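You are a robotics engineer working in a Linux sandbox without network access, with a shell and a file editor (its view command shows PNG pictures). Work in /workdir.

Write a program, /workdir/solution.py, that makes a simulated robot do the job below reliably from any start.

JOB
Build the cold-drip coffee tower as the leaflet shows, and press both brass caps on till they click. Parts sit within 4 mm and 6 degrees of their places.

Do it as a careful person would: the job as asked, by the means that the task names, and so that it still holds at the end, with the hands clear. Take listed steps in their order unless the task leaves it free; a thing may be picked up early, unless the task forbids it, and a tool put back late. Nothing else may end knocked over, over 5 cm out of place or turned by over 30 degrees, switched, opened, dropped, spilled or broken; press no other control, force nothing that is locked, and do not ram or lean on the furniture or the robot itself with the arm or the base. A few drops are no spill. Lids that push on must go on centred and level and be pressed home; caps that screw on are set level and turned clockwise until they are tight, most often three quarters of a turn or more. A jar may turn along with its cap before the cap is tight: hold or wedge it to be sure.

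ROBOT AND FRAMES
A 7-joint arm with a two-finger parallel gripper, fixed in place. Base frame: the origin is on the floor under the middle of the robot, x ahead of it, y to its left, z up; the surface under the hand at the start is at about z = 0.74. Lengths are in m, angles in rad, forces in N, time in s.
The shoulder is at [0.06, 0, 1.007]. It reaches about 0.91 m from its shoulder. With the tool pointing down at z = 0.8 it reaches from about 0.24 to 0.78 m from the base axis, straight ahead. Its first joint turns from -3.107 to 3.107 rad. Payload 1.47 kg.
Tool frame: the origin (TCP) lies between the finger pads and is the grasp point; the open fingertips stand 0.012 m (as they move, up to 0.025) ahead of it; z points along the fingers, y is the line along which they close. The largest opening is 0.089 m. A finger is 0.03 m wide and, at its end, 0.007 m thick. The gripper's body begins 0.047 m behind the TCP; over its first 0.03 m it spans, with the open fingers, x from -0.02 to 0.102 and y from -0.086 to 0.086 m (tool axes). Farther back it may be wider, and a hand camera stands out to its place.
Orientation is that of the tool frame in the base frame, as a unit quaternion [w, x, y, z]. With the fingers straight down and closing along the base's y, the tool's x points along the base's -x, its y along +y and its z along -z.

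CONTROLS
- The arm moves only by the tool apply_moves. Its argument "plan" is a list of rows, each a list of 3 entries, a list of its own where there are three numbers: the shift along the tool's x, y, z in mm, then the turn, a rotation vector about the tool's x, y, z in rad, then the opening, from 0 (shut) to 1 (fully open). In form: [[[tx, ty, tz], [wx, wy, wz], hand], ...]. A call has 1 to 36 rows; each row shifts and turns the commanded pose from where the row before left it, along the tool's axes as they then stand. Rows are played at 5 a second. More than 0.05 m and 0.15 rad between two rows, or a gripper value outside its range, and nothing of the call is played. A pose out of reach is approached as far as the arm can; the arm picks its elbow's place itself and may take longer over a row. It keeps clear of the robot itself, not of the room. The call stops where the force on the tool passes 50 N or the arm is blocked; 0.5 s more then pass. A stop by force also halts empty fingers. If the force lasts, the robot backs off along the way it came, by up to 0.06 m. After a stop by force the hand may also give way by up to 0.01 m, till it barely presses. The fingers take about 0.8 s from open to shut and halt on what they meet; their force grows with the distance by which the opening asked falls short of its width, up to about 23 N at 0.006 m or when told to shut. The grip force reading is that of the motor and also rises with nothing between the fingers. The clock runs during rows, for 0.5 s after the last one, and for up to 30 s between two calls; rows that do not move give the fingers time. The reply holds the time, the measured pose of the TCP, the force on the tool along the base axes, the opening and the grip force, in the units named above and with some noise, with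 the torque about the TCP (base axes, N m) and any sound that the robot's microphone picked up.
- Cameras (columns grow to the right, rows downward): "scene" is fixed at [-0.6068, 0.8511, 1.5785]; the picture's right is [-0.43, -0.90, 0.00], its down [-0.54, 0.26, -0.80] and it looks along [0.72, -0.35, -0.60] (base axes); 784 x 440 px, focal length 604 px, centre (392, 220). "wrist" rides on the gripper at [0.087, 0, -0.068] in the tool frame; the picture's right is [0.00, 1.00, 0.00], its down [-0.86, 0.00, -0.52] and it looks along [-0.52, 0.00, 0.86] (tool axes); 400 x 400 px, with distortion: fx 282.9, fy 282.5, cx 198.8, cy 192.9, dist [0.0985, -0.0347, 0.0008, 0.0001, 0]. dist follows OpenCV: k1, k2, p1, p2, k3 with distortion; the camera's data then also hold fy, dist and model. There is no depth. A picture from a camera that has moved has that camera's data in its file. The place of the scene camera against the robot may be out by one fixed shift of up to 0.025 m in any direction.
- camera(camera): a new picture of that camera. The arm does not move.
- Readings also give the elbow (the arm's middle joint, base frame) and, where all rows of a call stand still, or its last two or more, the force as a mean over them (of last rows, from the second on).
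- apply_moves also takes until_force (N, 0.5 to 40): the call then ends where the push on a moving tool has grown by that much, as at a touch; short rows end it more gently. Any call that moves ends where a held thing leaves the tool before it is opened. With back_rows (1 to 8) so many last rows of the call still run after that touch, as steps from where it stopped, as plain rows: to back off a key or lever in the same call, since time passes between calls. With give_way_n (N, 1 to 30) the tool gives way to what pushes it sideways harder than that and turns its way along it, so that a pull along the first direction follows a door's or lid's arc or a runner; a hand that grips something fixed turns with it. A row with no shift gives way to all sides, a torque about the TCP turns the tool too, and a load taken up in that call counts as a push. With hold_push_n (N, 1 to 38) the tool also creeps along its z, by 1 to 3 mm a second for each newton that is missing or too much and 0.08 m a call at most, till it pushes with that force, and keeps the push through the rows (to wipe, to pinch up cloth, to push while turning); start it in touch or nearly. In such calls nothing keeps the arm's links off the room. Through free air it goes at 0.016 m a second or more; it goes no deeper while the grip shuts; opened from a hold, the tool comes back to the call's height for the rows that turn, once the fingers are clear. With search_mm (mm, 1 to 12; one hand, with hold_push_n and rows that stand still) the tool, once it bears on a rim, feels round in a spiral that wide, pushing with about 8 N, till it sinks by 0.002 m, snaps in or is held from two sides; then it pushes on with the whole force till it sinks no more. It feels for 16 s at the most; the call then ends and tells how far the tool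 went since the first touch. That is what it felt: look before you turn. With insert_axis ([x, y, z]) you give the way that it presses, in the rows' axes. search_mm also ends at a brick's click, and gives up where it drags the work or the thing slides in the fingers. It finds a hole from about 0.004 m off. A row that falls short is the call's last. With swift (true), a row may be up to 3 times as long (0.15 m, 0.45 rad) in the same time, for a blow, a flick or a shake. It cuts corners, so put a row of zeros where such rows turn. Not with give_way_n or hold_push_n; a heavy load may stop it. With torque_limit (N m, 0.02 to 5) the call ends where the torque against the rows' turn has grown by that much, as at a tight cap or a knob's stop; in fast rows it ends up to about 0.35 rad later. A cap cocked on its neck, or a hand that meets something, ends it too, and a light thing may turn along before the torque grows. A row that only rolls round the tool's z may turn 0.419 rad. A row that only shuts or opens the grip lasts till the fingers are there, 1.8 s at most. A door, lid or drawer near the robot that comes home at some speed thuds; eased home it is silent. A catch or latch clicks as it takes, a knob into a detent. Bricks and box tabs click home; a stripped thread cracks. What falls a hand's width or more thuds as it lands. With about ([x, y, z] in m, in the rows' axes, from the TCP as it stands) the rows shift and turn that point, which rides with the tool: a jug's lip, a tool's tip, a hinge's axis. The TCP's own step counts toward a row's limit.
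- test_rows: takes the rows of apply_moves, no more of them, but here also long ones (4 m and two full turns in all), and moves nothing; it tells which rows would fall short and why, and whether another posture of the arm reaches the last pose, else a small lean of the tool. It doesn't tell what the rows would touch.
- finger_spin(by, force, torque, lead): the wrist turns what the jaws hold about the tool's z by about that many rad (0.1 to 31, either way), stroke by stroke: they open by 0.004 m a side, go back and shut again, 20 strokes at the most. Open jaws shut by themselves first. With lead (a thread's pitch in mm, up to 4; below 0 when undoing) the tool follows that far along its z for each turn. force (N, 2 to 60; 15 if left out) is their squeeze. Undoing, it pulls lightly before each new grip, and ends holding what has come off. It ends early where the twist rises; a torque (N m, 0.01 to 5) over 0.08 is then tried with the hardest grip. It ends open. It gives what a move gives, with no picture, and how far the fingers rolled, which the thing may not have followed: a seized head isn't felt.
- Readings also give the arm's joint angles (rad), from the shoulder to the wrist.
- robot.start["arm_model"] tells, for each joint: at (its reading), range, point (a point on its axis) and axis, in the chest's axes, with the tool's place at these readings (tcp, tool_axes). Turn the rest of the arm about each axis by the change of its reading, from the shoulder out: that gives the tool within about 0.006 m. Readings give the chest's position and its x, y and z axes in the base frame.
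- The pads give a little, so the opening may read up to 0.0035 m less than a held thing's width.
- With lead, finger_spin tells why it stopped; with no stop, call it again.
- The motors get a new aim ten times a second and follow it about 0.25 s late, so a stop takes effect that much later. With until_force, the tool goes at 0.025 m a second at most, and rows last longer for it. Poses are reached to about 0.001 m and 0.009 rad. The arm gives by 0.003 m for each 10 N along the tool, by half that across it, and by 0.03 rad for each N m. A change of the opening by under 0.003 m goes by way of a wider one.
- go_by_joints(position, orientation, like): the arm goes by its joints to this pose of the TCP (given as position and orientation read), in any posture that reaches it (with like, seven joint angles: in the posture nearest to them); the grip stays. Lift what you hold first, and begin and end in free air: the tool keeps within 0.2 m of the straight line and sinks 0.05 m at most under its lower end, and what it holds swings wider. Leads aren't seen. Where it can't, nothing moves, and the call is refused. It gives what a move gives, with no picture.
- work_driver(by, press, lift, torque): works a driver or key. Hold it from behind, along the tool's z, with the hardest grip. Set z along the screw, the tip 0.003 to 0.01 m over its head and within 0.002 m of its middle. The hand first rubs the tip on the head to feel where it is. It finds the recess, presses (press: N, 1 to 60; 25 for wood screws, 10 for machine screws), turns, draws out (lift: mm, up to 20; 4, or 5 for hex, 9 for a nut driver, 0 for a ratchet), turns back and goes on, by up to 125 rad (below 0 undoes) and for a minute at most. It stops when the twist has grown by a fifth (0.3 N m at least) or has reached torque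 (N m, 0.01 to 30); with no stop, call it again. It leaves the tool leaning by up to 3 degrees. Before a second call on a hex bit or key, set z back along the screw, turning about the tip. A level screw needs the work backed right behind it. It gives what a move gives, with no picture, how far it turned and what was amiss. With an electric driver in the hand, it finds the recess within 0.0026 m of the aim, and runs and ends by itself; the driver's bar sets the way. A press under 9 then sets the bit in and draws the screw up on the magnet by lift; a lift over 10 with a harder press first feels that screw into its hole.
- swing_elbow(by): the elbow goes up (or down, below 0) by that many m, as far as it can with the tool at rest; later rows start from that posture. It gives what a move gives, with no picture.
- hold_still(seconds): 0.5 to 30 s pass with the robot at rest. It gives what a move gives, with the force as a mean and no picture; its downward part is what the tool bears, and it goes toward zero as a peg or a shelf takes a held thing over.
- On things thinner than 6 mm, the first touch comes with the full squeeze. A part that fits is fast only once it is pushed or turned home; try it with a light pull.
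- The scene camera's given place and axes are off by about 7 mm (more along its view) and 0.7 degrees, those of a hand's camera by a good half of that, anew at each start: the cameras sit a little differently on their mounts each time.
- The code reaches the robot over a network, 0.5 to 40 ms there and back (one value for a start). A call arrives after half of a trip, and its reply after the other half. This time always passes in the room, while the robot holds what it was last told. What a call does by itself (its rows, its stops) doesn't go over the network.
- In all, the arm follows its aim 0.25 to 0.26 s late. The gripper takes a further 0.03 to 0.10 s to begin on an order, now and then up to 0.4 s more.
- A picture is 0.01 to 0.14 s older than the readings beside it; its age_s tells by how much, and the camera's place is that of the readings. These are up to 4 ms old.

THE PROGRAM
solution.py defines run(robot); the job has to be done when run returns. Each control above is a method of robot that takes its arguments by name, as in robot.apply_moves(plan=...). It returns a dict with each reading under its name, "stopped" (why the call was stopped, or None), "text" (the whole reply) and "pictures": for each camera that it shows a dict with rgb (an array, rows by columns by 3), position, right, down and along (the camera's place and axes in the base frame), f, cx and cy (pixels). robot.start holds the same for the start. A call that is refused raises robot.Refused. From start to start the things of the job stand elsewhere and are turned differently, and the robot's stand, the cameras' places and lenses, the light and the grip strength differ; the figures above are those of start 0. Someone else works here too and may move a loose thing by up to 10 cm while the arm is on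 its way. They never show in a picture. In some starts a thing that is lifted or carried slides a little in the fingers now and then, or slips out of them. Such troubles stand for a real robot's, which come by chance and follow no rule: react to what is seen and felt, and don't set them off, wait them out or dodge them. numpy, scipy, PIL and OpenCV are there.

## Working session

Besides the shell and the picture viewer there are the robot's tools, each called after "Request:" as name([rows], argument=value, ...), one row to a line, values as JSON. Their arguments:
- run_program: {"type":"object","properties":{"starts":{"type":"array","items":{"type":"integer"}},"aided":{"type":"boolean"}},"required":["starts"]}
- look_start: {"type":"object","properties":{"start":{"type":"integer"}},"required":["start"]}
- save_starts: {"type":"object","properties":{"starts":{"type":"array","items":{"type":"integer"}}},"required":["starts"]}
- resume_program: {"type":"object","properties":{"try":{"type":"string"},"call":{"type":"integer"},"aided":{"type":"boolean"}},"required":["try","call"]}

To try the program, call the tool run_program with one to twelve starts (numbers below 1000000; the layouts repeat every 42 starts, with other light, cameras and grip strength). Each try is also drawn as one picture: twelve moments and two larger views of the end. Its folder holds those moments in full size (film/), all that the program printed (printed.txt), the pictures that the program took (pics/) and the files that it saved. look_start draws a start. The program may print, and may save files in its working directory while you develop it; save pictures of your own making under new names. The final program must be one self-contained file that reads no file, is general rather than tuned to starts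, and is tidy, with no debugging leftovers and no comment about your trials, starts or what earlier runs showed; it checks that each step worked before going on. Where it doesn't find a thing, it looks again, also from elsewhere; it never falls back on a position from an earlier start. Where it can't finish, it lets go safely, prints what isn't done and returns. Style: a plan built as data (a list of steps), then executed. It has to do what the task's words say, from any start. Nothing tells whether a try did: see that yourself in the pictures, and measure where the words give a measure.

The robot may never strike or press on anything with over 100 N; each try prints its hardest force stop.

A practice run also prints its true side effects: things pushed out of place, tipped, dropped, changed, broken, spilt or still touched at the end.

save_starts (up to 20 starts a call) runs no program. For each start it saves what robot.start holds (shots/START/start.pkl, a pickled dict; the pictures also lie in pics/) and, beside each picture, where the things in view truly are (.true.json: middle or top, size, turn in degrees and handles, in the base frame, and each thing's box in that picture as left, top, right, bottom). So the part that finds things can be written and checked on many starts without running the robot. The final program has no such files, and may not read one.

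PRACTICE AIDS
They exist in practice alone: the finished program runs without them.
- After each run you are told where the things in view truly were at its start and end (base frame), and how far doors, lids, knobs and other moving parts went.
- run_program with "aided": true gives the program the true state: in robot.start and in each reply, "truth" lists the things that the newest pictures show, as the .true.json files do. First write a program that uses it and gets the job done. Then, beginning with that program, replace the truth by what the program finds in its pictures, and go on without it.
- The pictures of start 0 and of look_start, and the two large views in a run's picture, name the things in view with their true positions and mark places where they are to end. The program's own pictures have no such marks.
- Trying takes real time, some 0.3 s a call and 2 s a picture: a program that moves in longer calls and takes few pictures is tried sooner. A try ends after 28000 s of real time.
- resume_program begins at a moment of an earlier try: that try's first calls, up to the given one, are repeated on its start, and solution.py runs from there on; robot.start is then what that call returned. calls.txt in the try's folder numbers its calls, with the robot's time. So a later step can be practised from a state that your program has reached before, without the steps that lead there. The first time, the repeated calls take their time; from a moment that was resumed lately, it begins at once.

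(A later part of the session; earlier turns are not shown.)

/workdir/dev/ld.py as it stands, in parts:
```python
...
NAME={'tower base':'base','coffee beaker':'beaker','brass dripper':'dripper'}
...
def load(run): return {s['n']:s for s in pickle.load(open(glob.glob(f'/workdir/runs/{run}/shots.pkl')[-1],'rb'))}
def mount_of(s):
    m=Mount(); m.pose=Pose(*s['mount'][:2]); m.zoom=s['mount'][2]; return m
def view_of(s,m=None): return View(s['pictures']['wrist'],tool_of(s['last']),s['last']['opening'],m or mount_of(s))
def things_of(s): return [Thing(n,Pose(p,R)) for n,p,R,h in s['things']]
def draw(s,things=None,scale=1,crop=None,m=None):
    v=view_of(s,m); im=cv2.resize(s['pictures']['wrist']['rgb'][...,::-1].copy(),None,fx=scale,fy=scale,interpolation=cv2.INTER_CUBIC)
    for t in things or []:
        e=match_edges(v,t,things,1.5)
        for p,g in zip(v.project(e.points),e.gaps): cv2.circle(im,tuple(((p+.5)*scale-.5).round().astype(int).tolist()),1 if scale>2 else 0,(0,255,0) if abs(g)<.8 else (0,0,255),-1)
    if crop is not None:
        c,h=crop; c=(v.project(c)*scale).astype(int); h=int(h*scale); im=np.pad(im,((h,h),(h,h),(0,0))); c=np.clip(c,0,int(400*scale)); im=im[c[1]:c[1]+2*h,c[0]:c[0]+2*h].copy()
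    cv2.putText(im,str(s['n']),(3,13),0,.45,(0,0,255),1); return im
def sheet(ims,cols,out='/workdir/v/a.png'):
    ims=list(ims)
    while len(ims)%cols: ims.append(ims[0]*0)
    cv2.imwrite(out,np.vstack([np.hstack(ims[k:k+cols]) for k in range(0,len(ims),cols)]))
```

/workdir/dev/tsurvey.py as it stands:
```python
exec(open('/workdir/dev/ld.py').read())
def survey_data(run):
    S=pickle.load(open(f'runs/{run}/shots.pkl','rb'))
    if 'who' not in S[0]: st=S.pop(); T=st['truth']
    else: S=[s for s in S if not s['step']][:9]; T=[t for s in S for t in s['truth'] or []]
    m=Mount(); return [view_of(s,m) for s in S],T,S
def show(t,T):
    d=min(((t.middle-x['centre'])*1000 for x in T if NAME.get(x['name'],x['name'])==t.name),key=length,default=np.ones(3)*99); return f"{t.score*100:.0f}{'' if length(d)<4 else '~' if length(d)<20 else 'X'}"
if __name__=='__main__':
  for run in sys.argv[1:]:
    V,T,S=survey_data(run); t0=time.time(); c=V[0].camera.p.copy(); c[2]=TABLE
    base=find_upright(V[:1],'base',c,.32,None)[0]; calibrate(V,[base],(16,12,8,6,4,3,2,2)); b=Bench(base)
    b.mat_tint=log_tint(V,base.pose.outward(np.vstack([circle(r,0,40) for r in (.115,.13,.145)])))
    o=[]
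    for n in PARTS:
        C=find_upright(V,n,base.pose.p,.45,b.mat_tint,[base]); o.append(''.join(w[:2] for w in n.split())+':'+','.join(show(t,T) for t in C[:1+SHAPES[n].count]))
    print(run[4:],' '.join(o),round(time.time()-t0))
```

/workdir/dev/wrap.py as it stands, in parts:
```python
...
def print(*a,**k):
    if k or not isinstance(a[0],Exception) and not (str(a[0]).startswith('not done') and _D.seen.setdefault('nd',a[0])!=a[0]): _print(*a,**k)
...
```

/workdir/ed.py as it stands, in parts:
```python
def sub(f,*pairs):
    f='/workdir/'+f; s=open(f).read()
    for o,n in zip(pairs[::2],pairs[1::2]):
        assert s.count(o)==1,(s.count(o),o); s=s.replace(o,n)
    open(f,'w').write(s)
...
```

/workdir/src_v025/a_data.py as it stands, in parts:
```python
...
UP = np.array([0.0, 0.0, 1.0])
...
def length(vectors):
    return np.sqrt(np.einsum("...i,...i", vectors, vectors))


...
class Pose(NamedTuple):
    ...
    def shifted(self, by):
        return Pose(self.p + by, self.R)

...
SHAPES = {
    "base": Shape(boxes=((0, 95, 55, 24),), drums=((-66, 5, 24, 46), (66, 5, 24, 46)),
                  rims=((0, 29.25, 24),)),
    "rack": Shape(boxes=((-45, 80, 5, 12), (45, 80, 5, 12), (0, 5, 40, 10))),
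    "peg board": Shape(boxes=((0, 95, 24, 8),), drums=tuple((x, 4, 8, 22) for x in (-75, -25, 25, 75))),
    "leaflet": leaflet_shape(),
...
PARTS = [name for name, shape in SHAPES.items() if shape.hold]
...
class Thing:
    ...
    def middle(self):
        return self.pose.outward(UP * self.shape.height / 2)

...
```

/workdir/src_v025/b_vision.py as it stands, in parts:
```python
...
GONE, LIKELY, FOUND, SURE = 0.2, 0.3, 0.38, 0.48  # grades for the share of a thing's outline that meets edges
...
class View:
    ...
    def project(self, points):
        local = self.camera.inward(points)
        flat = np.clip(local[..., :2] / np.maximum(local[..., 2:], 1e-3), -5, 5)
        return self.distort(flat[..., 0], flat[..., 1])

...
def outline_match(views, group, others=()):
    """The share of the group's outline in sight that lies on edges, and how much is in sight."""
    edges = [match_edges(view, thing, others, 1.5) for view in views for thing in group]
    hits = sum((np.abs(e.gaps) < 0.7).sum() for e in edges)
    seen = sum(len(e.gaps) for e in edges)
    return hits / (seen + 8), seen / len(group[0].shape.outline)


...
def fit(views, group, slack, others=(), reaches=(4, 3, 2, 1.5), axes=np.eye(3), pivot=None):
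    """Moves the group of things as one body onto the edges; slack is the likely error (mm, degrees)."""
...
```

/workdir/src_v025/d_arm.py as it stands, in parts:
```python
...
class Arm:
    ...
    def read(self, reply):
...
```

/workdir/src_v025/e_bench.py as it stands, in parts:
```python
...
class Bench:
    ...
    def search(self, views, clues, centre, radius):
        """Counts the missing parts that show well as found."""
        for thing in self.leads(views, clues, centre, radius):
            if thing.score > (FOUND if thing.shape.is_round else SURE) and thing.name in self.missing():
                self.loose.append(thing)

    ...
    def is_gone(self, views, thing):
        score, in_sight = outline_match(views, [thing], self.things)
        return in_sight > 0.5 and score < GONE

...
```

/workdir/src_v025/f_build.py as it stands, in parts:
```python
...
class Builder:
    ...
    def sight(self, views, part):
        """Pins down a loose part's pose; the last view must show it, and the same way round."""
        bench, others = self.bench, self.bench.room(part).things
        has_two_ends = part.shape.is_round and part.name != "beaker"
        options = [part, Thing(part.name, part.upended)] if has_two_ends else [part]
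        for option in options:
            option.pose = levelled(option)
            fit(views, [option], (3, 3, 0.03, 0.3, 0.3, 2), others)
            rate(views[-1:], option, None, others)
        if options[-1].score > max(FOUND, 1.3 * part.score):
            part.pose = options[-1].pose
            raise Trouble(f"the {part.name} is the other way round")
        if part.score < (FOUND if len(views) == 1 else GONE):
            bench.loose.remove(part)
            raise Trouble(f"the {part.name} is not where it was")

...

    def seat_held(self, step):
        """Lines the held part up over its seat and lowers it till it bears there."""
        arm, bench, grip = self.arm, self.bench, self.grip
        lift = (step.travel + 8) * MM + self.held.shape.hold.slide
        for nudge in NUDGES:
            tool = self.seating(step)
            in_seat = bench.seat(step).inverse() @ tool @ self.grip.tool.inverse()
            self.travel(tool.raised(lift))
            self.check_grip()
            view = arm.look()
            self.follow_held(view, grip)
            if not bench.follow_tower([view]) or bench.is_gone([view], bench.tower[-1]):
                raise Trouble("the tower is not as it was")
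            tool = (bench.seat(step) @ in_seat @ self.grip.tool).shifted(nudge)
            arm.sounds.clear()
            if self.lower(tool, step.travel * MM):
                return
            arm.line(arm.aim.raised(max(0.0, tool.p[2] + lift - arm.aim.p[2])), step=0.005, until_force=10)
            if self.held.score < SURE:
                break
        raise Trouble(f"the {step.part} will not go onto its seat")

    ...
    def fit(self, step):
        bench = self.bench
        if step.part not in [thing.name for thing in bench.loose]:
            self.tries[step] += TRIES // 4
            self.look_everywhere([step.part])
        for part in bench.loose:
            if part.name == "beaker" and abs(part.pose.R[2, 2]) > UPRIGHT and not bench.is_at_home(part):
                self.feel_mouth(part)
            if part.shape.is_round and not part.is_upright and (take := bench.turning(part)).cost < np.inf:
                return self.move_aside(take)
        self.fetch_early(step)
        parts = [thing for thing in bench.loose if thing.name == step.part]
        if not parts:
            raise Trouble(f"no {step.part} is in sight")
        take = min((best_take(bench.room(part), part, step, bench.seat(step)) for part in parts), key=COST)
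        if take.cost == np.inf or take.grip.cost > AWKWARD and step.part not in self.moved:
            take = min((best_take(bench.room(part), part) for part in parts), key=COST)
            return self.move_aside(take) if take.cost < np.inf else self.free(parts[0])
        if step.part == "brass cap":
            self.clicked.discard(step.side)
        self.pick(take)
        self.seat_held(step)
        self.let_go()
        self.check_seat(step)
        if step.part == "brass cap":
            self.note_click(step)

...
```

```bash
cd /workdir && grep -E "TROUBLE|MOVED|fit sight|LEAD|mount|mesh filter s=|SEATED" runs/026_start2008/log.txt | cut -c1-170 | head -70; echo; python - <<'E'
import glob,re,collections,numpy as np
D=collections.defaultdict(list)
for f in glob.glob('runs/02[0-6]_*/log.txt')+glob.glob('runs/019*/log.txt'):
    L=open(f).read().split('\n')
    for i,l in enumerate(L):
        if 'TAKE' in l:
            for m in L[i:i+12]:
                g=re.search(r'fit sight (.*?) moved.*s=([\d.]+)/.*tilt ([\d.]+) dT=\[(.*?)\]',m)
                if g:
                    if np.linalg.norm([float(x) for x in g[4].split()])<3 and float(g[3])<20: D[g[1]].append(float(g[2]))
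                    break
for k,v in D.items(): print(k,len(v),sorted(v)[:8],np.median(v))
E
```

```text
  56.5 mount [-1.   3.9  2.6] [-7.7 -1.  -4.6] 0.9978 missing [] cpu 23.062058635
  56.5     mesh filter s=0.48 at [ 256.9 -173.8  756.5] tilt 1.4 dT=[-0.1  0.2  0.5] tiltT=0
  65.7     fit sight beaker moved [-0.6 -0.3  0. ] [-0.1 -0.1  0. ] s=0.73/1.00 tilt 0.1 dT=[-0.3  0.1 -1.3] tiltT=0
  69.8     fit sight beaker moved [-0.2  0.   0. ] [-0.  -0.1 -0. ] s=0.71/1.97 tilt 0.1 dT=[-0.5  0.1 -1.3] tiltT=0
  99.1     SEATED beaker s=0.92 at [ 372.3 -330.6  798.4] tilt 0.0 dT=[ 0.3  0.4 -0.6] tiltT=0 off [ 0.2 -0.4 -0. ]
 102.3     fit sight dark post moved [ 0.1  0.2 -0. ] [-0.1 -0.  -0. ] s=0.68/0.83 tilt 0.1 dT=[-0.   0.1  0.4] tiltT=0
 102.3     fit sight dark post moved [-0.1  1.1 -0. ] [-0.   0.1  0. ] s=0.40/0.65 tilt 179.9 dT=[-0.3  1.   0.4] tiltT=0
 107.9     fit sight dark post moved [0.2 0.1 0. ] [-0.3 -0.  -0. ] s=0.75/1.53 tilt 0.3 dT=[0.2 0.2 0.4] tiltT=0
 107.9     fit sight dark post moved [ 0.2  0.3 -0. ] [-0.  0.  0.] s=0.46/1.19 tilt 179.9 dT=[0.1 0.4 0.4] tiltT=0
 128.3     SEATED dark post s=0.57 at [ 316.9 -294.5  825.4] tilt 0.0 dT=[-0.1  0.5 -0.6] tiltT=0 off [ 0.6  0.1 -0. ]
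 131.3     fit sight dark post moved [ 0.3  0.1 -0. ] [-0.2  0.1 -0. ] s=0.70/0.83 tilt 0.2 dT=[0.3 0.6 0.4] tiltT=0
 131.3     fit sight dark post moved [-0.2  1.  -0. ] [-0.1  0.1  0. ] s=0.48/0.65 tilt 179.9 dT=[-0.2  1.5  0.4] tiltT=0
 136.6     fit sight dark post moved [-0.1  0.3  0. ] [-0.3  0.   0. ] s=0.79/1.51 tilt 0.3 dT=[0.2 0.9 0.4] tiltT=0
 136.6     fit sight dark post moved [-0.2  0.5  0. ] [-0.1  0.1  0. ] s=0.57/1.15 tilt 179.9 dT=[0.1 1.  0.4] tiltT=0
 156.9     SEATED dark post s=0.47 at [ 427.5 -365.6  825.4] tilt 0.0 dT=[ 0.5  0.4 -0.6] tiltT=0 off [0.6 0.2 0. ]
 162.7     fit sight dark shelf moved [-0.5 -0.2  0. ] [-0.1  0.1  0.1] s=0.87/1.00 tilt 0.1 dT=[-0.1  0.   0.5] tiltT=0
 167.0     fit sight dark shelf moved [-0.  0. -0.] [-0.1  0.1  0. ] s=0.87/2.00 tilt 0.1 dT=[-0.2  0.   0.5] tiltT=0
 188.1     SEATED dark shelf s=0.77 at [ 372.1 -330.5  859.4] tilt 0.0 dT=[-0.9  0.5 -0.6] tiltT=0 off [ 0.4  0.1 -0. ]
 191.5     fit sight grounds cup moved [-0.6  0.1  0. ] [0.  0.1 0. ] s=0.76/1.00 tilt 0.1 dT=[-0.8  0.9 -0.6] tiltT=0
 191.5     fit sight grounds cup moved [-0.4 -0.  -0. ] [ 0.  0. -0.] s=0.23/0.74 tilt 179.9 dT=[-0.6  0.7 -0.6] tiltT=0
 195.6     fit sight grounds cup moved [0. 0. 0.] [ 0.1  0.2 -0. ] s=0.76/1.97 tilt 0.3 dT=[-0.8  0.9 -0.6] tiltT=0
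 195.6     fit sight grounds cup moved [ 0.  -0.1  0. ] [ 0.1  0.1 -0. ] s=0.23/1.47 tilt 179.9 dT=[-0.8  0.8 -0.6] tiltT=0
 215.3     SEATED grounds cup s=0.67 at [ 373.1 -331.   874.4] tilt 0.0 dT=[ 0.1  0.  -0.6] tiltT=0 off [ 1.1 -0.5  0. ]
 219.0     fit sight mesh filter moved [ 0.4 -0.2 -0. ] [ 0.  0. -0.] s=0.40/0.81 tilt 0.0 dT=[0.4 0.  0.4] tiltT=0
 219.0     fit sight mesh filter moved [-0.3 -0.3 -0. ] [-0. -0. -0.] s=0.15/0.47 tilt 180.0 dT=[-0.3 -0.1  0.4] tiltT=0
 223.5     fit sight mesh filter moved [ 0.2 -0.2 -0. ] [ 0.  -0.1  0. ] s=0.46/1.42 tilt 0.1 dT=[ 0.6 -0.2  0.4] tiltT=0
 223.5     fit sight mesh filter moved [-0.2 -0.6  0. ] [ 0.  0. -0.] s=0.19/0.63 tilt 180.0 dT=[ 0.1 -0.6  0.4] tiltT=0
 243.1     near mesh filter s=0.57 at [ 373.3 -332.   885.4] tilt 0.0 dT=[ 0.3 -0.  -0.6] tiltT=0 off [ 0.4 -0.9  0. ]
 243.1     near mesh filter s=0.63 at [ 374.7 -333.3  885.3] tilt 5.7 dT=[ 1.7 -1.3 -0.7] tiltT=0 off [ 0.7 -1.1 -0.1]
 243.1     SEATED mesh filter s=0.57 at [ 373.3 -332.   885.4] tilt 0.0 dT=[ 0.3 -0.  -0.6] tiltT=0 off [ 1.5 -1.3  0. ]
 247.4     fit sight drip ring moved [-0.2 -0.  -0. ] [ 0.  -0.2  0. ] s=0.86/0.79 tilt 0.2 dT=[-0.7  0.4 -0.6] tiltT=0
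 247.4     fit sight drip ring moved [-0.3 -0.  -0. ] [-0. -0.  0.] s=0.39/0.54 tilt 180.0 dT=[-0.8  0.4 -0.6] tiltT=0
 251.5     fit sight drip ring moved [-0.1 -0.1 -0. ] [ 0.  -0.2 -0. ] s=0.87/1.57 tilt 0.2 dT=[-0.8  0.3 -0.6] tiltT=0
 251.5     fit sight drip ring moved [-0.2 -0.1 -0. ] [-0. -0.  0.] s=0.40/1.08 tilt 180.0 dT=[-0.9  0.3 -0.6] tiltT=0
 269.6     SEATED drip ring s=0.85 at [ 373.6 -330.7  903.4] tilt 0.0 dT=[-0.4  0.3 -0.6] tiltT=0 off [ 1.5 -0.4 -0. ]
 272.6     fit sight pale post moved [ 0.7  0.  -0. ] [0.1 0.  0. ] s=0.64/0.82 tilt 0.1 dT=[0.5 0.3 0.4] tiltT=0
 272.6     fit sight pale post moved [ 0.5  1.  -0. ] [-0.  -0.1  0. ] s=0.48/0.68 tilt 179.9 dT=[0.2 1.3 0.4] tiltT=0
 272.6 TROUBLE the pale post is not where it was
 287.8     LEAD r=0.04 c=4 pale post s=0.21 at [ 290.8 -549.   800.6] tilt 180.0 dT=[-12.2  19.    0.6] tiltT=0
 287.8     LEAD r=0.04 c=4 pale post s=0.16 at [ 272.7 -554.6  799.4] tilt 179.8 dT=[  6.7 -20.6  -0.6] tiltT=0
 287.8     LEAD r=0.25 c=0 pale post s=0.63 at [ 303.4 -567.3  800.7] tilt 0.2 dT=[0.4 0.7 0.7] tiltT=0
 304.8     LEAD r=0.04 c=3 pale post s=0.65 at [ 303.3 -567.5  800.2] tilt 0.1 dT=[0.3 0.5 0.2] tiltT=0
 304.8     LEAD r=0.04 c=3 pale post s=0.12 at [ 316.9 -529.9  751.5] tilt 94.1 dT=[ 13.9  38.1 -48.5] tiltT=0
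 319.5     fit sight pale post moved [-0.1  0.2  0. ] [-0.1  0.  -0. ] s=0.64/0.82 tilt 0.1 dT=[0.2 0.7 0.2] tiltT=0
 319.5     fit sight pale post moved [-0.3  1.2  0. ] [-0.1 -0.   0. ] s=0.46/0.68 tilt 179.9 dT=[-0.   1.7  0.2] tiltT=0
 324.4     fit sight pale post moved [0.1 0.3 0. ] [-0.4 -0.1  0. ] s=0.68/1.64 tilt 0.4 dT=[0.3 1.  0.2] tiltT=0
 324.4     fit sight pale post moved [-0.   0.9  0. ] [-0.1  0.   0. ] s=0.53/1.35 tilt 179.9 dT=[0.2 1.6 0.2] tiltT=0
 345.4     SEATED pale post s=0.59 at [ 317.2 -295.   916.4] tilt 0.0 dT=[ 0.2 -0.  -0.6] tiltT=0 off [ 0.5  0.  -0. ]
 348.7     fit sight pale post moved [-0.5  0.2 -0. ] [ 0.1  0.1 -0. ] s=0.61/0.82 tilt 0.2 dT=[ 0.   0.6 -0.6] tiltT=0
 348.7     fit sight pale post moved [-0.8  1.3 -0. ] [-0.1 -0.   0. ] s=0.47/0.68 tilt 179.9 dT=[-0.3  1.6 -0.6] tiltT=0
 353.6     fit sight pale post moved [0.  0.2 0. ] [-0.2  0.1 -0. ] s=0.66/1.63 tilt 0.2 dT=[ 0.   0.8 -0.6] tiltT=0
 353.6     fit sight pale post moved [-0.1  1.   0. ] [-0.  0. -0.] s=0.47/1.35 tilt 180.0 dT=[-0.1  1.5 -0.6] tiltT=0
 373.7     SEATED pale post s=0.74 at [ 427.6 -365.5  916.4] tilt 0.0 dT=[-0.4  0.5  0.4] tiltT=0 off [0.9 0.6 0. ]
 379.0     fit sight pale shelf moved [ 0.2  0.2 -0. ] [ 0.2 -0.  -0.1] s=0.86/1.00 tilt 0.7 dT=[0.4 0.4 0.6] tiltT=0
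 383.3     fit sight pale shelf moved [ 0.1  0.  -0. ] [0.1 0.1 0. ] s=0.90/1.90 tilt 0.6 dT=[0.5 0.5 0.6] tiltT=0
 405.0     SEATED pale shelf s=0.91 at [ 373.1 -329.5  951.4] tilt 0.0 dT=[0.1 0.5 0.4] tiltT=0 off [1.9 0.7 0. ]
 409.9     fit sight brass cap moved [0.8 0.2 0. ] [0. 0. 0.] s=0.83/0.85 tilt 0.0 dT=[ 1.   0.6 -0.1] tiltT=0
 409.9     fit sight brass cap moved [ 0.6 -1.9 -0. ] [ 0. -0.  0.] s=0.36/0.66 tilt 180.0 dT=[ 0.8 -1.6 -0.1] tiltT=0
 409.9 TROUBLE the brass cap is not where it was
 425.6     LEAD r=0.25 c=0 brass cap s=0.80 at [ 146.1 -342.6  750.3] tilt 0.1 dT=[0.1 0.4 0.3] tiltT=0
 441.2     LEAD r=0.04 c=3 brass cap s=0.78 at [ 146.2 -342.8  750.9] tilt 0.3 dT=[0.2 0.2 0.9] tiltT=0
 453.1     fit sight brass cap moved [-0.3 -0.1  0. ] [0. 0. 0.] s=0.84/0.85 tilt 0.0 dT=[ 0.6  0.5 -0.1] tiltT=0
 453.1     fit sight brass cap moved [-0.2 -1.9  0. ] [-0. -0.  0.] s=0.35/0.66 tilt 180.0 dT=[ 0.7 -1.4 -0.1] tiltT=0
 457.6     fit sight brass cap moved [-0.   0.1  0. ] [ 0.  0. -0.] s=0.84/1.66 tilt 0.0 dT=[ 0.6  0.6 -0.1] tiltT=0
 457.6     fit sight brass cap moved [ 0.  -0.9  0. ] [ 0. -0. -0.] s=0.21/1.32 tilt 180.0 dT=[ 0.7 -0.4 -0.1] tiltT=0
 475.9     SEATED brass cap s=0.71 at [ 316.5 -294.1  965.9] tilt 0.0 dT=[-0.5  0.9 -0.1] tiltT=0 off [1.1 0.5 0. ]
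 479.4     fit sight brass cap moved [-0.1  0.5  0. ] [-0. -0. -0.] s=0.68/0.85 tilt 0.0 dT=[ 0.1  0.6 -0.1] tiltT=0
 479.4     fit sight brass cap moved [ 0.8 -1.8 -0. ] [0.1 0.  0. ] s=0.46/0.65 tilt 179.9 dT=[ 1.  -1.6 -0.1] tiltT=0
 483.9     fit sight brass cap moved [-0.1  0.2  0. ] [-0. -0. -0.] s=0.75/1.68 tilt 0.0 dT=[-0.1  0.9 -0.1] tiltT=0
 483.9     fit sight brass cap moved [ 0.2 -0.9  0. ] [-0. -0. -0.] s=0.17/1.30 tilt 180.0 dT=[ 0.3 -0.2 -0.1] tiltT=0

beaker 32 [0.73, 0.74, 0.77, 0.79, 0.8, 0.8, 0.8, 0.81] 0.855
dark post 59 [0.63, 0.68, 0.68, 0.7, 0.7, 0.71, 0.71, 0.72] 0.78
dark shelf 33 [0.79, 0.8, 0.82, 0.82, 0.84, 0.84, 0.84, 0.85] 0.9
grounds cup 31 [0.19, 0.46, 0.69, 0.72, 0.73, 0.74, 0.74, 0.75] 0.83
mesh filter 35 [0.38, 0.4, 0.44, 0.46, 0.47, 0.47, 0.49, 0.49] 0.61
drip ring 31 [0.85, 0.85, 0.86, 0.86, 0.86, 0.86, 0.86, 0.87] 0.9
pale post 65 [0.55, 0.58, 0.59, 0.61, 0.61, 0.61, 0.62, 0.63] 0.71
pale shelf 42 [0.78, 0.83, 0.86, 0.88, 0.88, 0.88, 0.89, 0.9] 0.935
brass cap 73 [0.46, 0.6, 0.68, 0.68, 0.68, 0.68, 0.68, 0.69] 0.79
dripper 35 [0.49, 0.69, 0.72, 0.73, 0.74, 0.74, 0.74, 0.75] 0.79
water flask 34 [0.49, 0.64, 0.65, 0.69, 0.7, 0.73, 0.74, 0.77] 0.8
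flask lid 31 [0.7, 0.71, 0.72, 0.72, 0.72, 0.73, 0.74, 0.74] 0.78
```

```bash
cd /workdir && cat dev/ld.py; cat dev/at.py; cat dev/tsurvey2.py; grep -h "mesh filter s=" runs/*/log.txt | grep -vE "LEAD|near|SEATED" | grep -oE "s=[0-9.]+" | sort | head -20 | tr '\n' ' '; ls runs | wc -l; ls runs/*/shots.pkl | wc -l
```

```text
import sys,pickle,time,glob,json,os
exec(''.join(open(f).read() for f in sorted(glob.glob('/workdir/src/*.py'))))
np.set_printoptions(suppress=True,linewidth=200,precision=2)
NAME={'tower base':'base','coffee beaker':'beaker','brass dripper':'dripper'}
def tool_of(r):
    w,x,y,z=r['orientation']; return Pose(np.array(r['position']),Rotation.from_quat([x,y,z,w]).as_matrix())
def load(run): return {s['n']:s for s in pickle.load(open(glob.glob(f'/workdir/runs/{run}/shots.pkl')[-1],'rb'))}
def mount_of(s):
    m=Mount(); m.pose=Pose(*s['mount'][:2]); m.zoom=s['mount'][2]; return m
def view_of(s,m=None): return View(s['pictures']['wrist'],tool_of(s['last']),s['last']['opening'],m or mount_of(s))
def things_of(s): return [Thing(n,Pose(p,R)) for n,p,R,h in s['things']]
def draw(s,things=None,scale=1,crop=None,m=None):
    v=view_of(s,m); im=cv2.resize(s['pictures']['wrist']['rgb'][...,::-1].copy(),None,fx=scale,fy=scale,interpolation=cv2.INTER_CUBIC)
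    for t in things or []:
        e=match_edges(v,t,things,1.5)
        for p,g in zip(v.project(e.points),e.gaps): cv2.circle(im,tuple(((p+.5)*scale-.5).round().astype(int).tolist()),1 if scale>2 else 0,(0,255,0) if abs(g)<.8 else (0,0,255),-1)
    if crop is not None:
        c,h=crop; c=(v.project(c)*scale).astype(int); h=int(h*scale); im=np.pad(im,((h,h),(h,h),(0,0))); c=np.clip(c,0,int(400*scale)); im=im[c[1]:c[1]+2*h,c[0]:c[0]+2*h].copy()
    cv2.putText(im,str(s['n']),(3,13),0,.45,(0,0,255),1); return im
def sheet(ims,cols,out='/workdir/v/a.png'):
    ims=list(ims)
    while len(ims)%cols: ims.append(ims[0]*0)
    cv2.imwrite(out,np.vstack([np.hstack(ims[k:k+cols]) for k in range(0,len(ims),cols)]))
exec(open('/workdir/dev/ld.py').read())
# at.py run:t:x,y[:count[:half]] ...  -> crops of the first looks after time t
ims=[]
for a in sys.argv[1:]:
    run,t,c,*r=a.split(':'); S=load(run); c=np.r_[np.array(list(map(float,c.split(','))))/1000,.76][:3]; h=int(r[1]) if r[1:] else 70
    for s in [s for s in S.values() if s['last']['time']>=float(t)][:int(r[0]) if r else 3]:
        ims.append(draw(s,[x for x in things_of(s) if not x.is_upright and x.name in PARTS],130/h,(c,h))[:259,:259])
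sheet(ims,6)
exec(open('/workdir/dev/tsurvey.py').read().split("if __name__")[0])
for run in sys.argv[1:]:
    V,T,S=survey_data(run); t0=time.time(); c=V[0].camera.p.copy(); c[2]=TABLE
    base=find_upright(V[:1],'base',c,.32,None)[0]; calibrate(V,[base],(16,12,8,6,4,3,2,2)); b=Bench(base)
    b.mat_tint=log_tint(V,base.pose.outward(np.vstack([circle(r,0,40) for r in (.115,.13,.145)])))
    b.search(V,(),base.pose.p,.45); b.fixtures.append(find_leaflet(V,base.pose,bearing(base.pose.p)))
    calibrate(V,[base,*b.loose],(6,4,3,2,1.5,1.5),zoom_slack=.01)
    o=[]
    for name, kept in (("rack", "shelf"), ("peg board", "dark post")):
        st=find_stand(V,name,[t for t in b.loose if kept in t.name],b.things); o.append(name+':'+f'{st.score:.2f}')
    print(run,b.missing(),' '.join(show(t,T) for t in b.loose),o,round(time.time()-t0),flush=True)
s=0.48 s=0.48 s=0.48 s=0.49 s=0.52 s=0.54 s=0.54 s=0.55 s=0.56 s=0.57 s=0.58 s=0.58 s=0.59 s=0.59 s=0.59 s=0.59 s=0.61 s=0.62 s=0.62 s=0.63 88
75
```

```bash
cd /workdir && export OMP_NUM_THREADS=1 OPENBLAS_NUM_THREADS=1; cat > dev/t1.py <<'E'
exec(open('/workdir/dev/ld.py').read())
S=load('026_start2008'); ims=[]
for t in (218.9,272.5,409.8):
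    s=[s for s in S.values() if s['last']['time']>=t][0]; th=things_of(s); v=view_of(s)
    for x in th:
        sc,ins=outline_match([v],[x],th)
        if ins>.3 and x.name in PARTS: print(t,x.name,round(sc,2),round(ins,2),v.project(x.middle))
    if t<220:
        f=[x for x in th if x.name=='mesh filter']; ims+=[draw(s,[],8,(f[0].middle,50)),draw(s,f,8,(f[0].middle,50))]
    else: ims.append(draw(s,[x for x in th if x.name in PARTS],2))
sheet([cv2.resize(i,(640,640),interpolation=cv2.INTER_AREA) for i in ims],2)
E
python dev/t1.py
```

```text
218.9 drip ring 0.64 0.76 [319.75 210.6 ]
218.9 mesh filter 0.37 0.82 [189.34 183.95]
272.5 brass cap 0.42 0.8 [194.35 307.11]
272.5 brass cap 0.42 0.79 [232.82 324.57]
272.5 dripper 0.43 0.78 [133.18 257.68]
272.5 pale post 0.22 0.82 [189.13 177.08]
272.5 pale post 0.16 0.8 [146.55 107.17]
409.8 brass cap 0.29 0.85 [186.75 194.17]
409.8 brass cap 0.18 0.85 [273.9 210.7]
```

View /workdir/v/a.png

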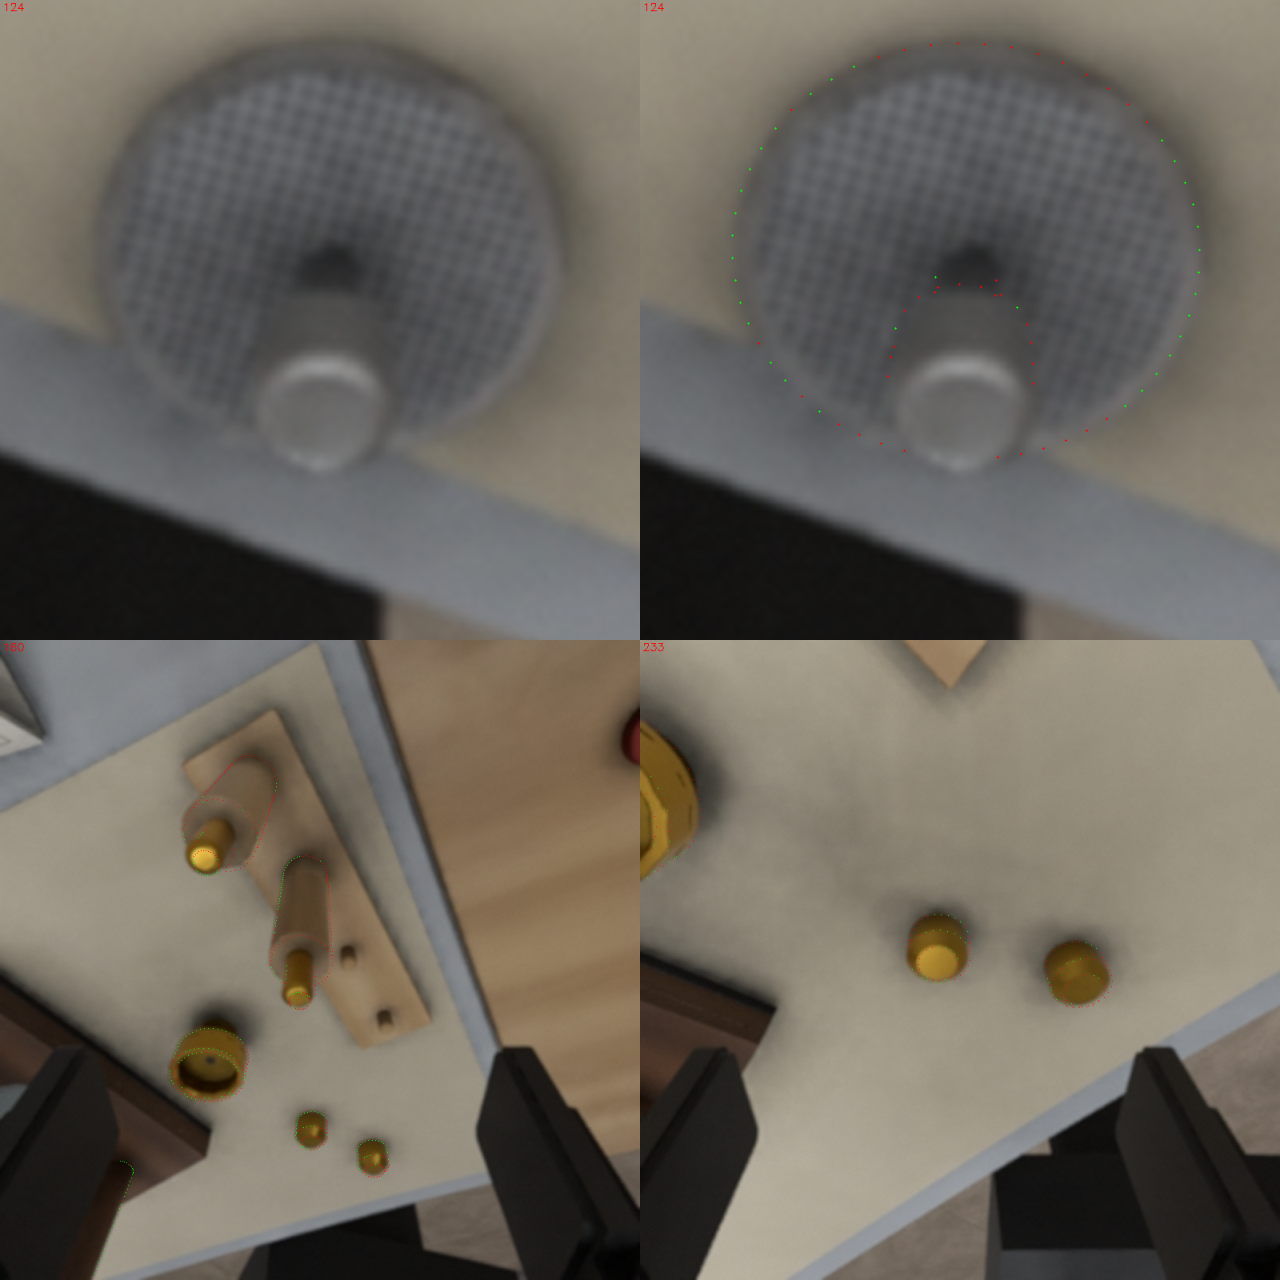

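```bash
cd /workdir && export OMP_NUM_THREADS=1 OPENBLAS_NUM_THREADS=1; cat > dev/t2.py <<'E'
exec(open('/workdir/dev/ld.py').read())
import collections
runs=[d.split('/')[-2] for d in sorted(glob.glob('/workdir/runs/*/shots.pkl')) if d.split('/')[-2][:3] in('016','017','019','020','021','022','026')]
cases=collections.defaultdict(list); G=[]
for r in runs:
    S=list(load(r).values())
    done=set()
    for i,s in enumerate(S):
        if not s['things'] or not s['step']: continue
        th=things_of(s)
        if s['step'][1]=='mesh filter':
            k=s['who'].split('<')[0]
            tr=[x for x in s['truth'] or [] if x['name']=='mesh filter']
            if k in('pick','seat_held','check_seat') and k not in done and tr and tr[0]['tilt']<3:
                done.add(k); cases[k].append((r,[view_of(s)],np.array(tr[0]['centre'])-UP*.0146,[t for t in th if t.name!='mesh filter']))
        if 'survey' not in done:
            done.add('survey'); f=[t for t in th if t.name=='mesh filter']
            if f: cases['survey'].append((r,[view_of(x,mount_of(s)) for x in S[:9]],f[0].pose.p,[t for t in th if t.name=='base']))
        if s['who'].startswith('pick') and s['last']['opening']>.085:
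            v=view_of(s)
            for t in th:
                if t.name in PARTS and t.middle[2]<.815:
                    sc,ins=outline_match([v],[t],th)
                    if ins>.5:
                        tr=[length(t.middle-x['centre']) for x in s['truth'] or [] if NAME.get(x['name'],x['name'])==t.name]
                        o=[x for x in th if x is not t]; c=replace(t); fit([v],[c],(1,1,0,0,0,0),o,(2,1.5))
                        G.append((min(tr+[1])<.004,sc,outline_match([v],[c],o)[0],r,s['n'],t.name))
                        c=replace(t); a=np.random.rand()*6.28; c.pose=c.pose.shifted(np.r_[np.cos(a),np.sin(a),0]*np.random.uniform(.02,.08)); sc,ins=outline_match([v],[c],o); fit([v],[c],(1,1,0,0,0,0),o,(2,1.5))
                        if ins>.5: G.append((None,sc,outline_match([v],[c],o)[0],r,s['n'],t.name))
for k in (True,False,None):
    A=np.array([g[1:3] for g in G if g[0]==k]); print(k,len(A),'below GONE',(A<GONE).sum(0),'pct',np.percentile(A,[0,1,5,50,95,99,100],axis=0).T.round(2).tolist())
old=SHAPES['mesh filter']
for extra in [(),((0,6.4,28.7),),((0,6.3,29.3),),((0,6.4,29),(0,4.8,30)),((0,6.4,29),(0,3,3))]:
  for keep in (2,1):
    SHAPES['mesh filter']=replace(old,rims=old.rims[:keep]+extra); out=[]
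    for k,C in cases.items():
        sc=[]
        for r,V,p,o in C:
            t=Thing('mesh filter',Pose(p,np.eye(3))); fit(V,[t],(3,3,.3,.3,.3,2),o); sc.append(outline_match(V,[t],o)[0])
        out.append(f'{k}[{len(sc)}] {np.sort(sc)[:3]} {np.median(sc):.2f}')
    print(keep,extra,' | '.join(out))
E
time python dev/t2.py
```

```text
True 1613 below GONE [16  3] pct [[0.1, 0.21, 0.37, 0.69, 0.87, 0.92, 0.95], [0.15, 0.34, 0.55, 0.77, 0.91, 0.95, 0.97]]
False 6 below GONE [4 4] pct [[0.0, 0.0, 0.0, 0.06, 0.37, 0.4, 0.4], [0.0, 0.0, 0.0, 0.09, 0.39, 0.42, 0.43]]
None 1355 below GONE [1339 1325] pct [[0.0, 0.0, 0.0, 0.04, 0.14, 0.2, 0.45], [0.0, 0.0, 0.0, 0.05, 0.16, 0.24, 0.46]]
2 () survey[39] [0.5  0.53 0.54] 0.75 | pick[37] [0.42 0.45 0.48] 0.68 | seat_held[36] [0.56 0.58 0.59] 0.65 | check_seat[39] [0.57 0.59 0.61] 0.72
1 () survey[39] [0.55 0.58 0.59] 0.80 | pick[37] [0.47 0.49 0.51] 0.70 | seat_held[36] [0.52 0.54 0.59] 0.66 | check_seat[39] [0.57 0.62 0.62] 0.74
2 ((0, 6.4, 28.7),) survey[39] [0.5  0.51 0.54] 0.69 | pick[37] [0.36 0.36 0.37] 0.60 | seat_held[36] [0.55 0.58 0.58] 0.66 | check_seat[39] [0.56 0.56 0.57] 0.69
1 ((0, 6.4, 28.7),) survey[39] [0.54 0.54 0.58] 0.73 | pick[37] [0.4  0.43 0.44] 0.62 | seat_held[36] [0.53 0.55 0.57] 0.66 | check_seat[39] [0.56 0.57 0.57] 0.70
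2 ((0, 6.3, 29.3),) survey[39] [0.5  0.51 0.55] 0.70 | pick[37] [0.31 0.32 0.39] 0.61 | seat_held[36] [0.51 0.53 0.56] 0.62 | check_seat[39] [0.59 0.61 0.61] 0.70
1 ((0, 6.3, 29.3),) survey[39] [0.55 0.55 0.59] 0.74 | pick[37] [0.4  0.43 0.45] 0.64 | seat_held[36] [0.51 0.51 0.53] 0.61 | check_seat[39] [0.59 0.6  0.61] 0.71
2 ((0, 6.4, 29), (0, 4.8, 30)) survey[39] [0.45 0.48 0.52] 0.69 | pick[37] [0.31 0.37 0.39] 0.61 | seat_held[36] [0.46 0.5  0.51] 0.61 | check_seat[39] [0.54 0.55 0.56] 0.67
1 ((0, 6.4, 29), (0, 4.8, 30)) survey[39] [0.49 0.5  0.55] 0.71 | pick[37] [0.3  0.31 0.41] 0.60 | seat_held[36] [0.47 0.47 0.54] 0.62 | check_seat[39] [0.55 0.56 0.57] 0.66
2 ((0, 6.4, 29), (0, 3, 3)) survey[39] [0.45 0.53 0.55] 0.70 | pick[37] [0.28 0.36 0.36] 0.61 | seat_held[36] [0.48 0.48 0.5 ] 0.60 | check_seat[39] [0.59 0.59 0.62] 0.68
1 ((0, 6.4, 29), (0, 3, 3)) survey[39] [0.47 0.57 0.58] 0.72 | pick[37] [0.25 0.32 0.32] 0.62 | seat_held[36] [0.47 0.48 0.48] 0.57 | check_seat[39] [0.58 0.59 0.62] 0.68
real	1m8.492s
user	1m4.818s
sys	0m3.290s
```

```bash
cd /workdir && python - <<'E'
from ed import *
sub('src/e_bench.py','''        score, in_sight = outline_match(views, [thing], self.things)
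        return in_sight > 0.5 and score < GONE''','''        guess, others = replace(thing), [other for other in self.things if other is not thing]
        fit(views, [guess], (1, 1, 0, 0, 0, 0), others, (2, 1.5))
        score, in_sight = outline_match(views, [guess], others)
        return in_sight > 0.5 and score < GONE''')
sub('src/f_build.py','''        if part.score < (FOUND if len(views) == 1 else GONE):''','''        least_score = LIKELY if part.is_upright else FOUND
        if part.score < (least_score if len(views) == 1 else GONE):''')
E
diff -r src src_v025; awk 'length>120' src/*.py; ./mk.sh final
```

```text
diff -r src/e_bench.py src_v025/e_bench.py
127,129c127
<         guess, others = replace(thing), [other for other in self.things if other is not thing]
<         fit(views, [guess], (1, 1, 0, 0, 0, 0), others, (2, 1.5))
<         score, in_sight = outline_match(views, [guess], others)
---
>         score, in_sight = outline_match(views, [thing], self.things)
diff -r src/f_build.py src_v025/f_build.py
209,210c209
<         least_score = LIKELY if part.is_upright else FOUND
<         if part.score < (least_score if len(views) == 1 else GONE):
---
>         if part.score < (FOUND if len(views) == 1 else GONE):
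1983 solution.py
```

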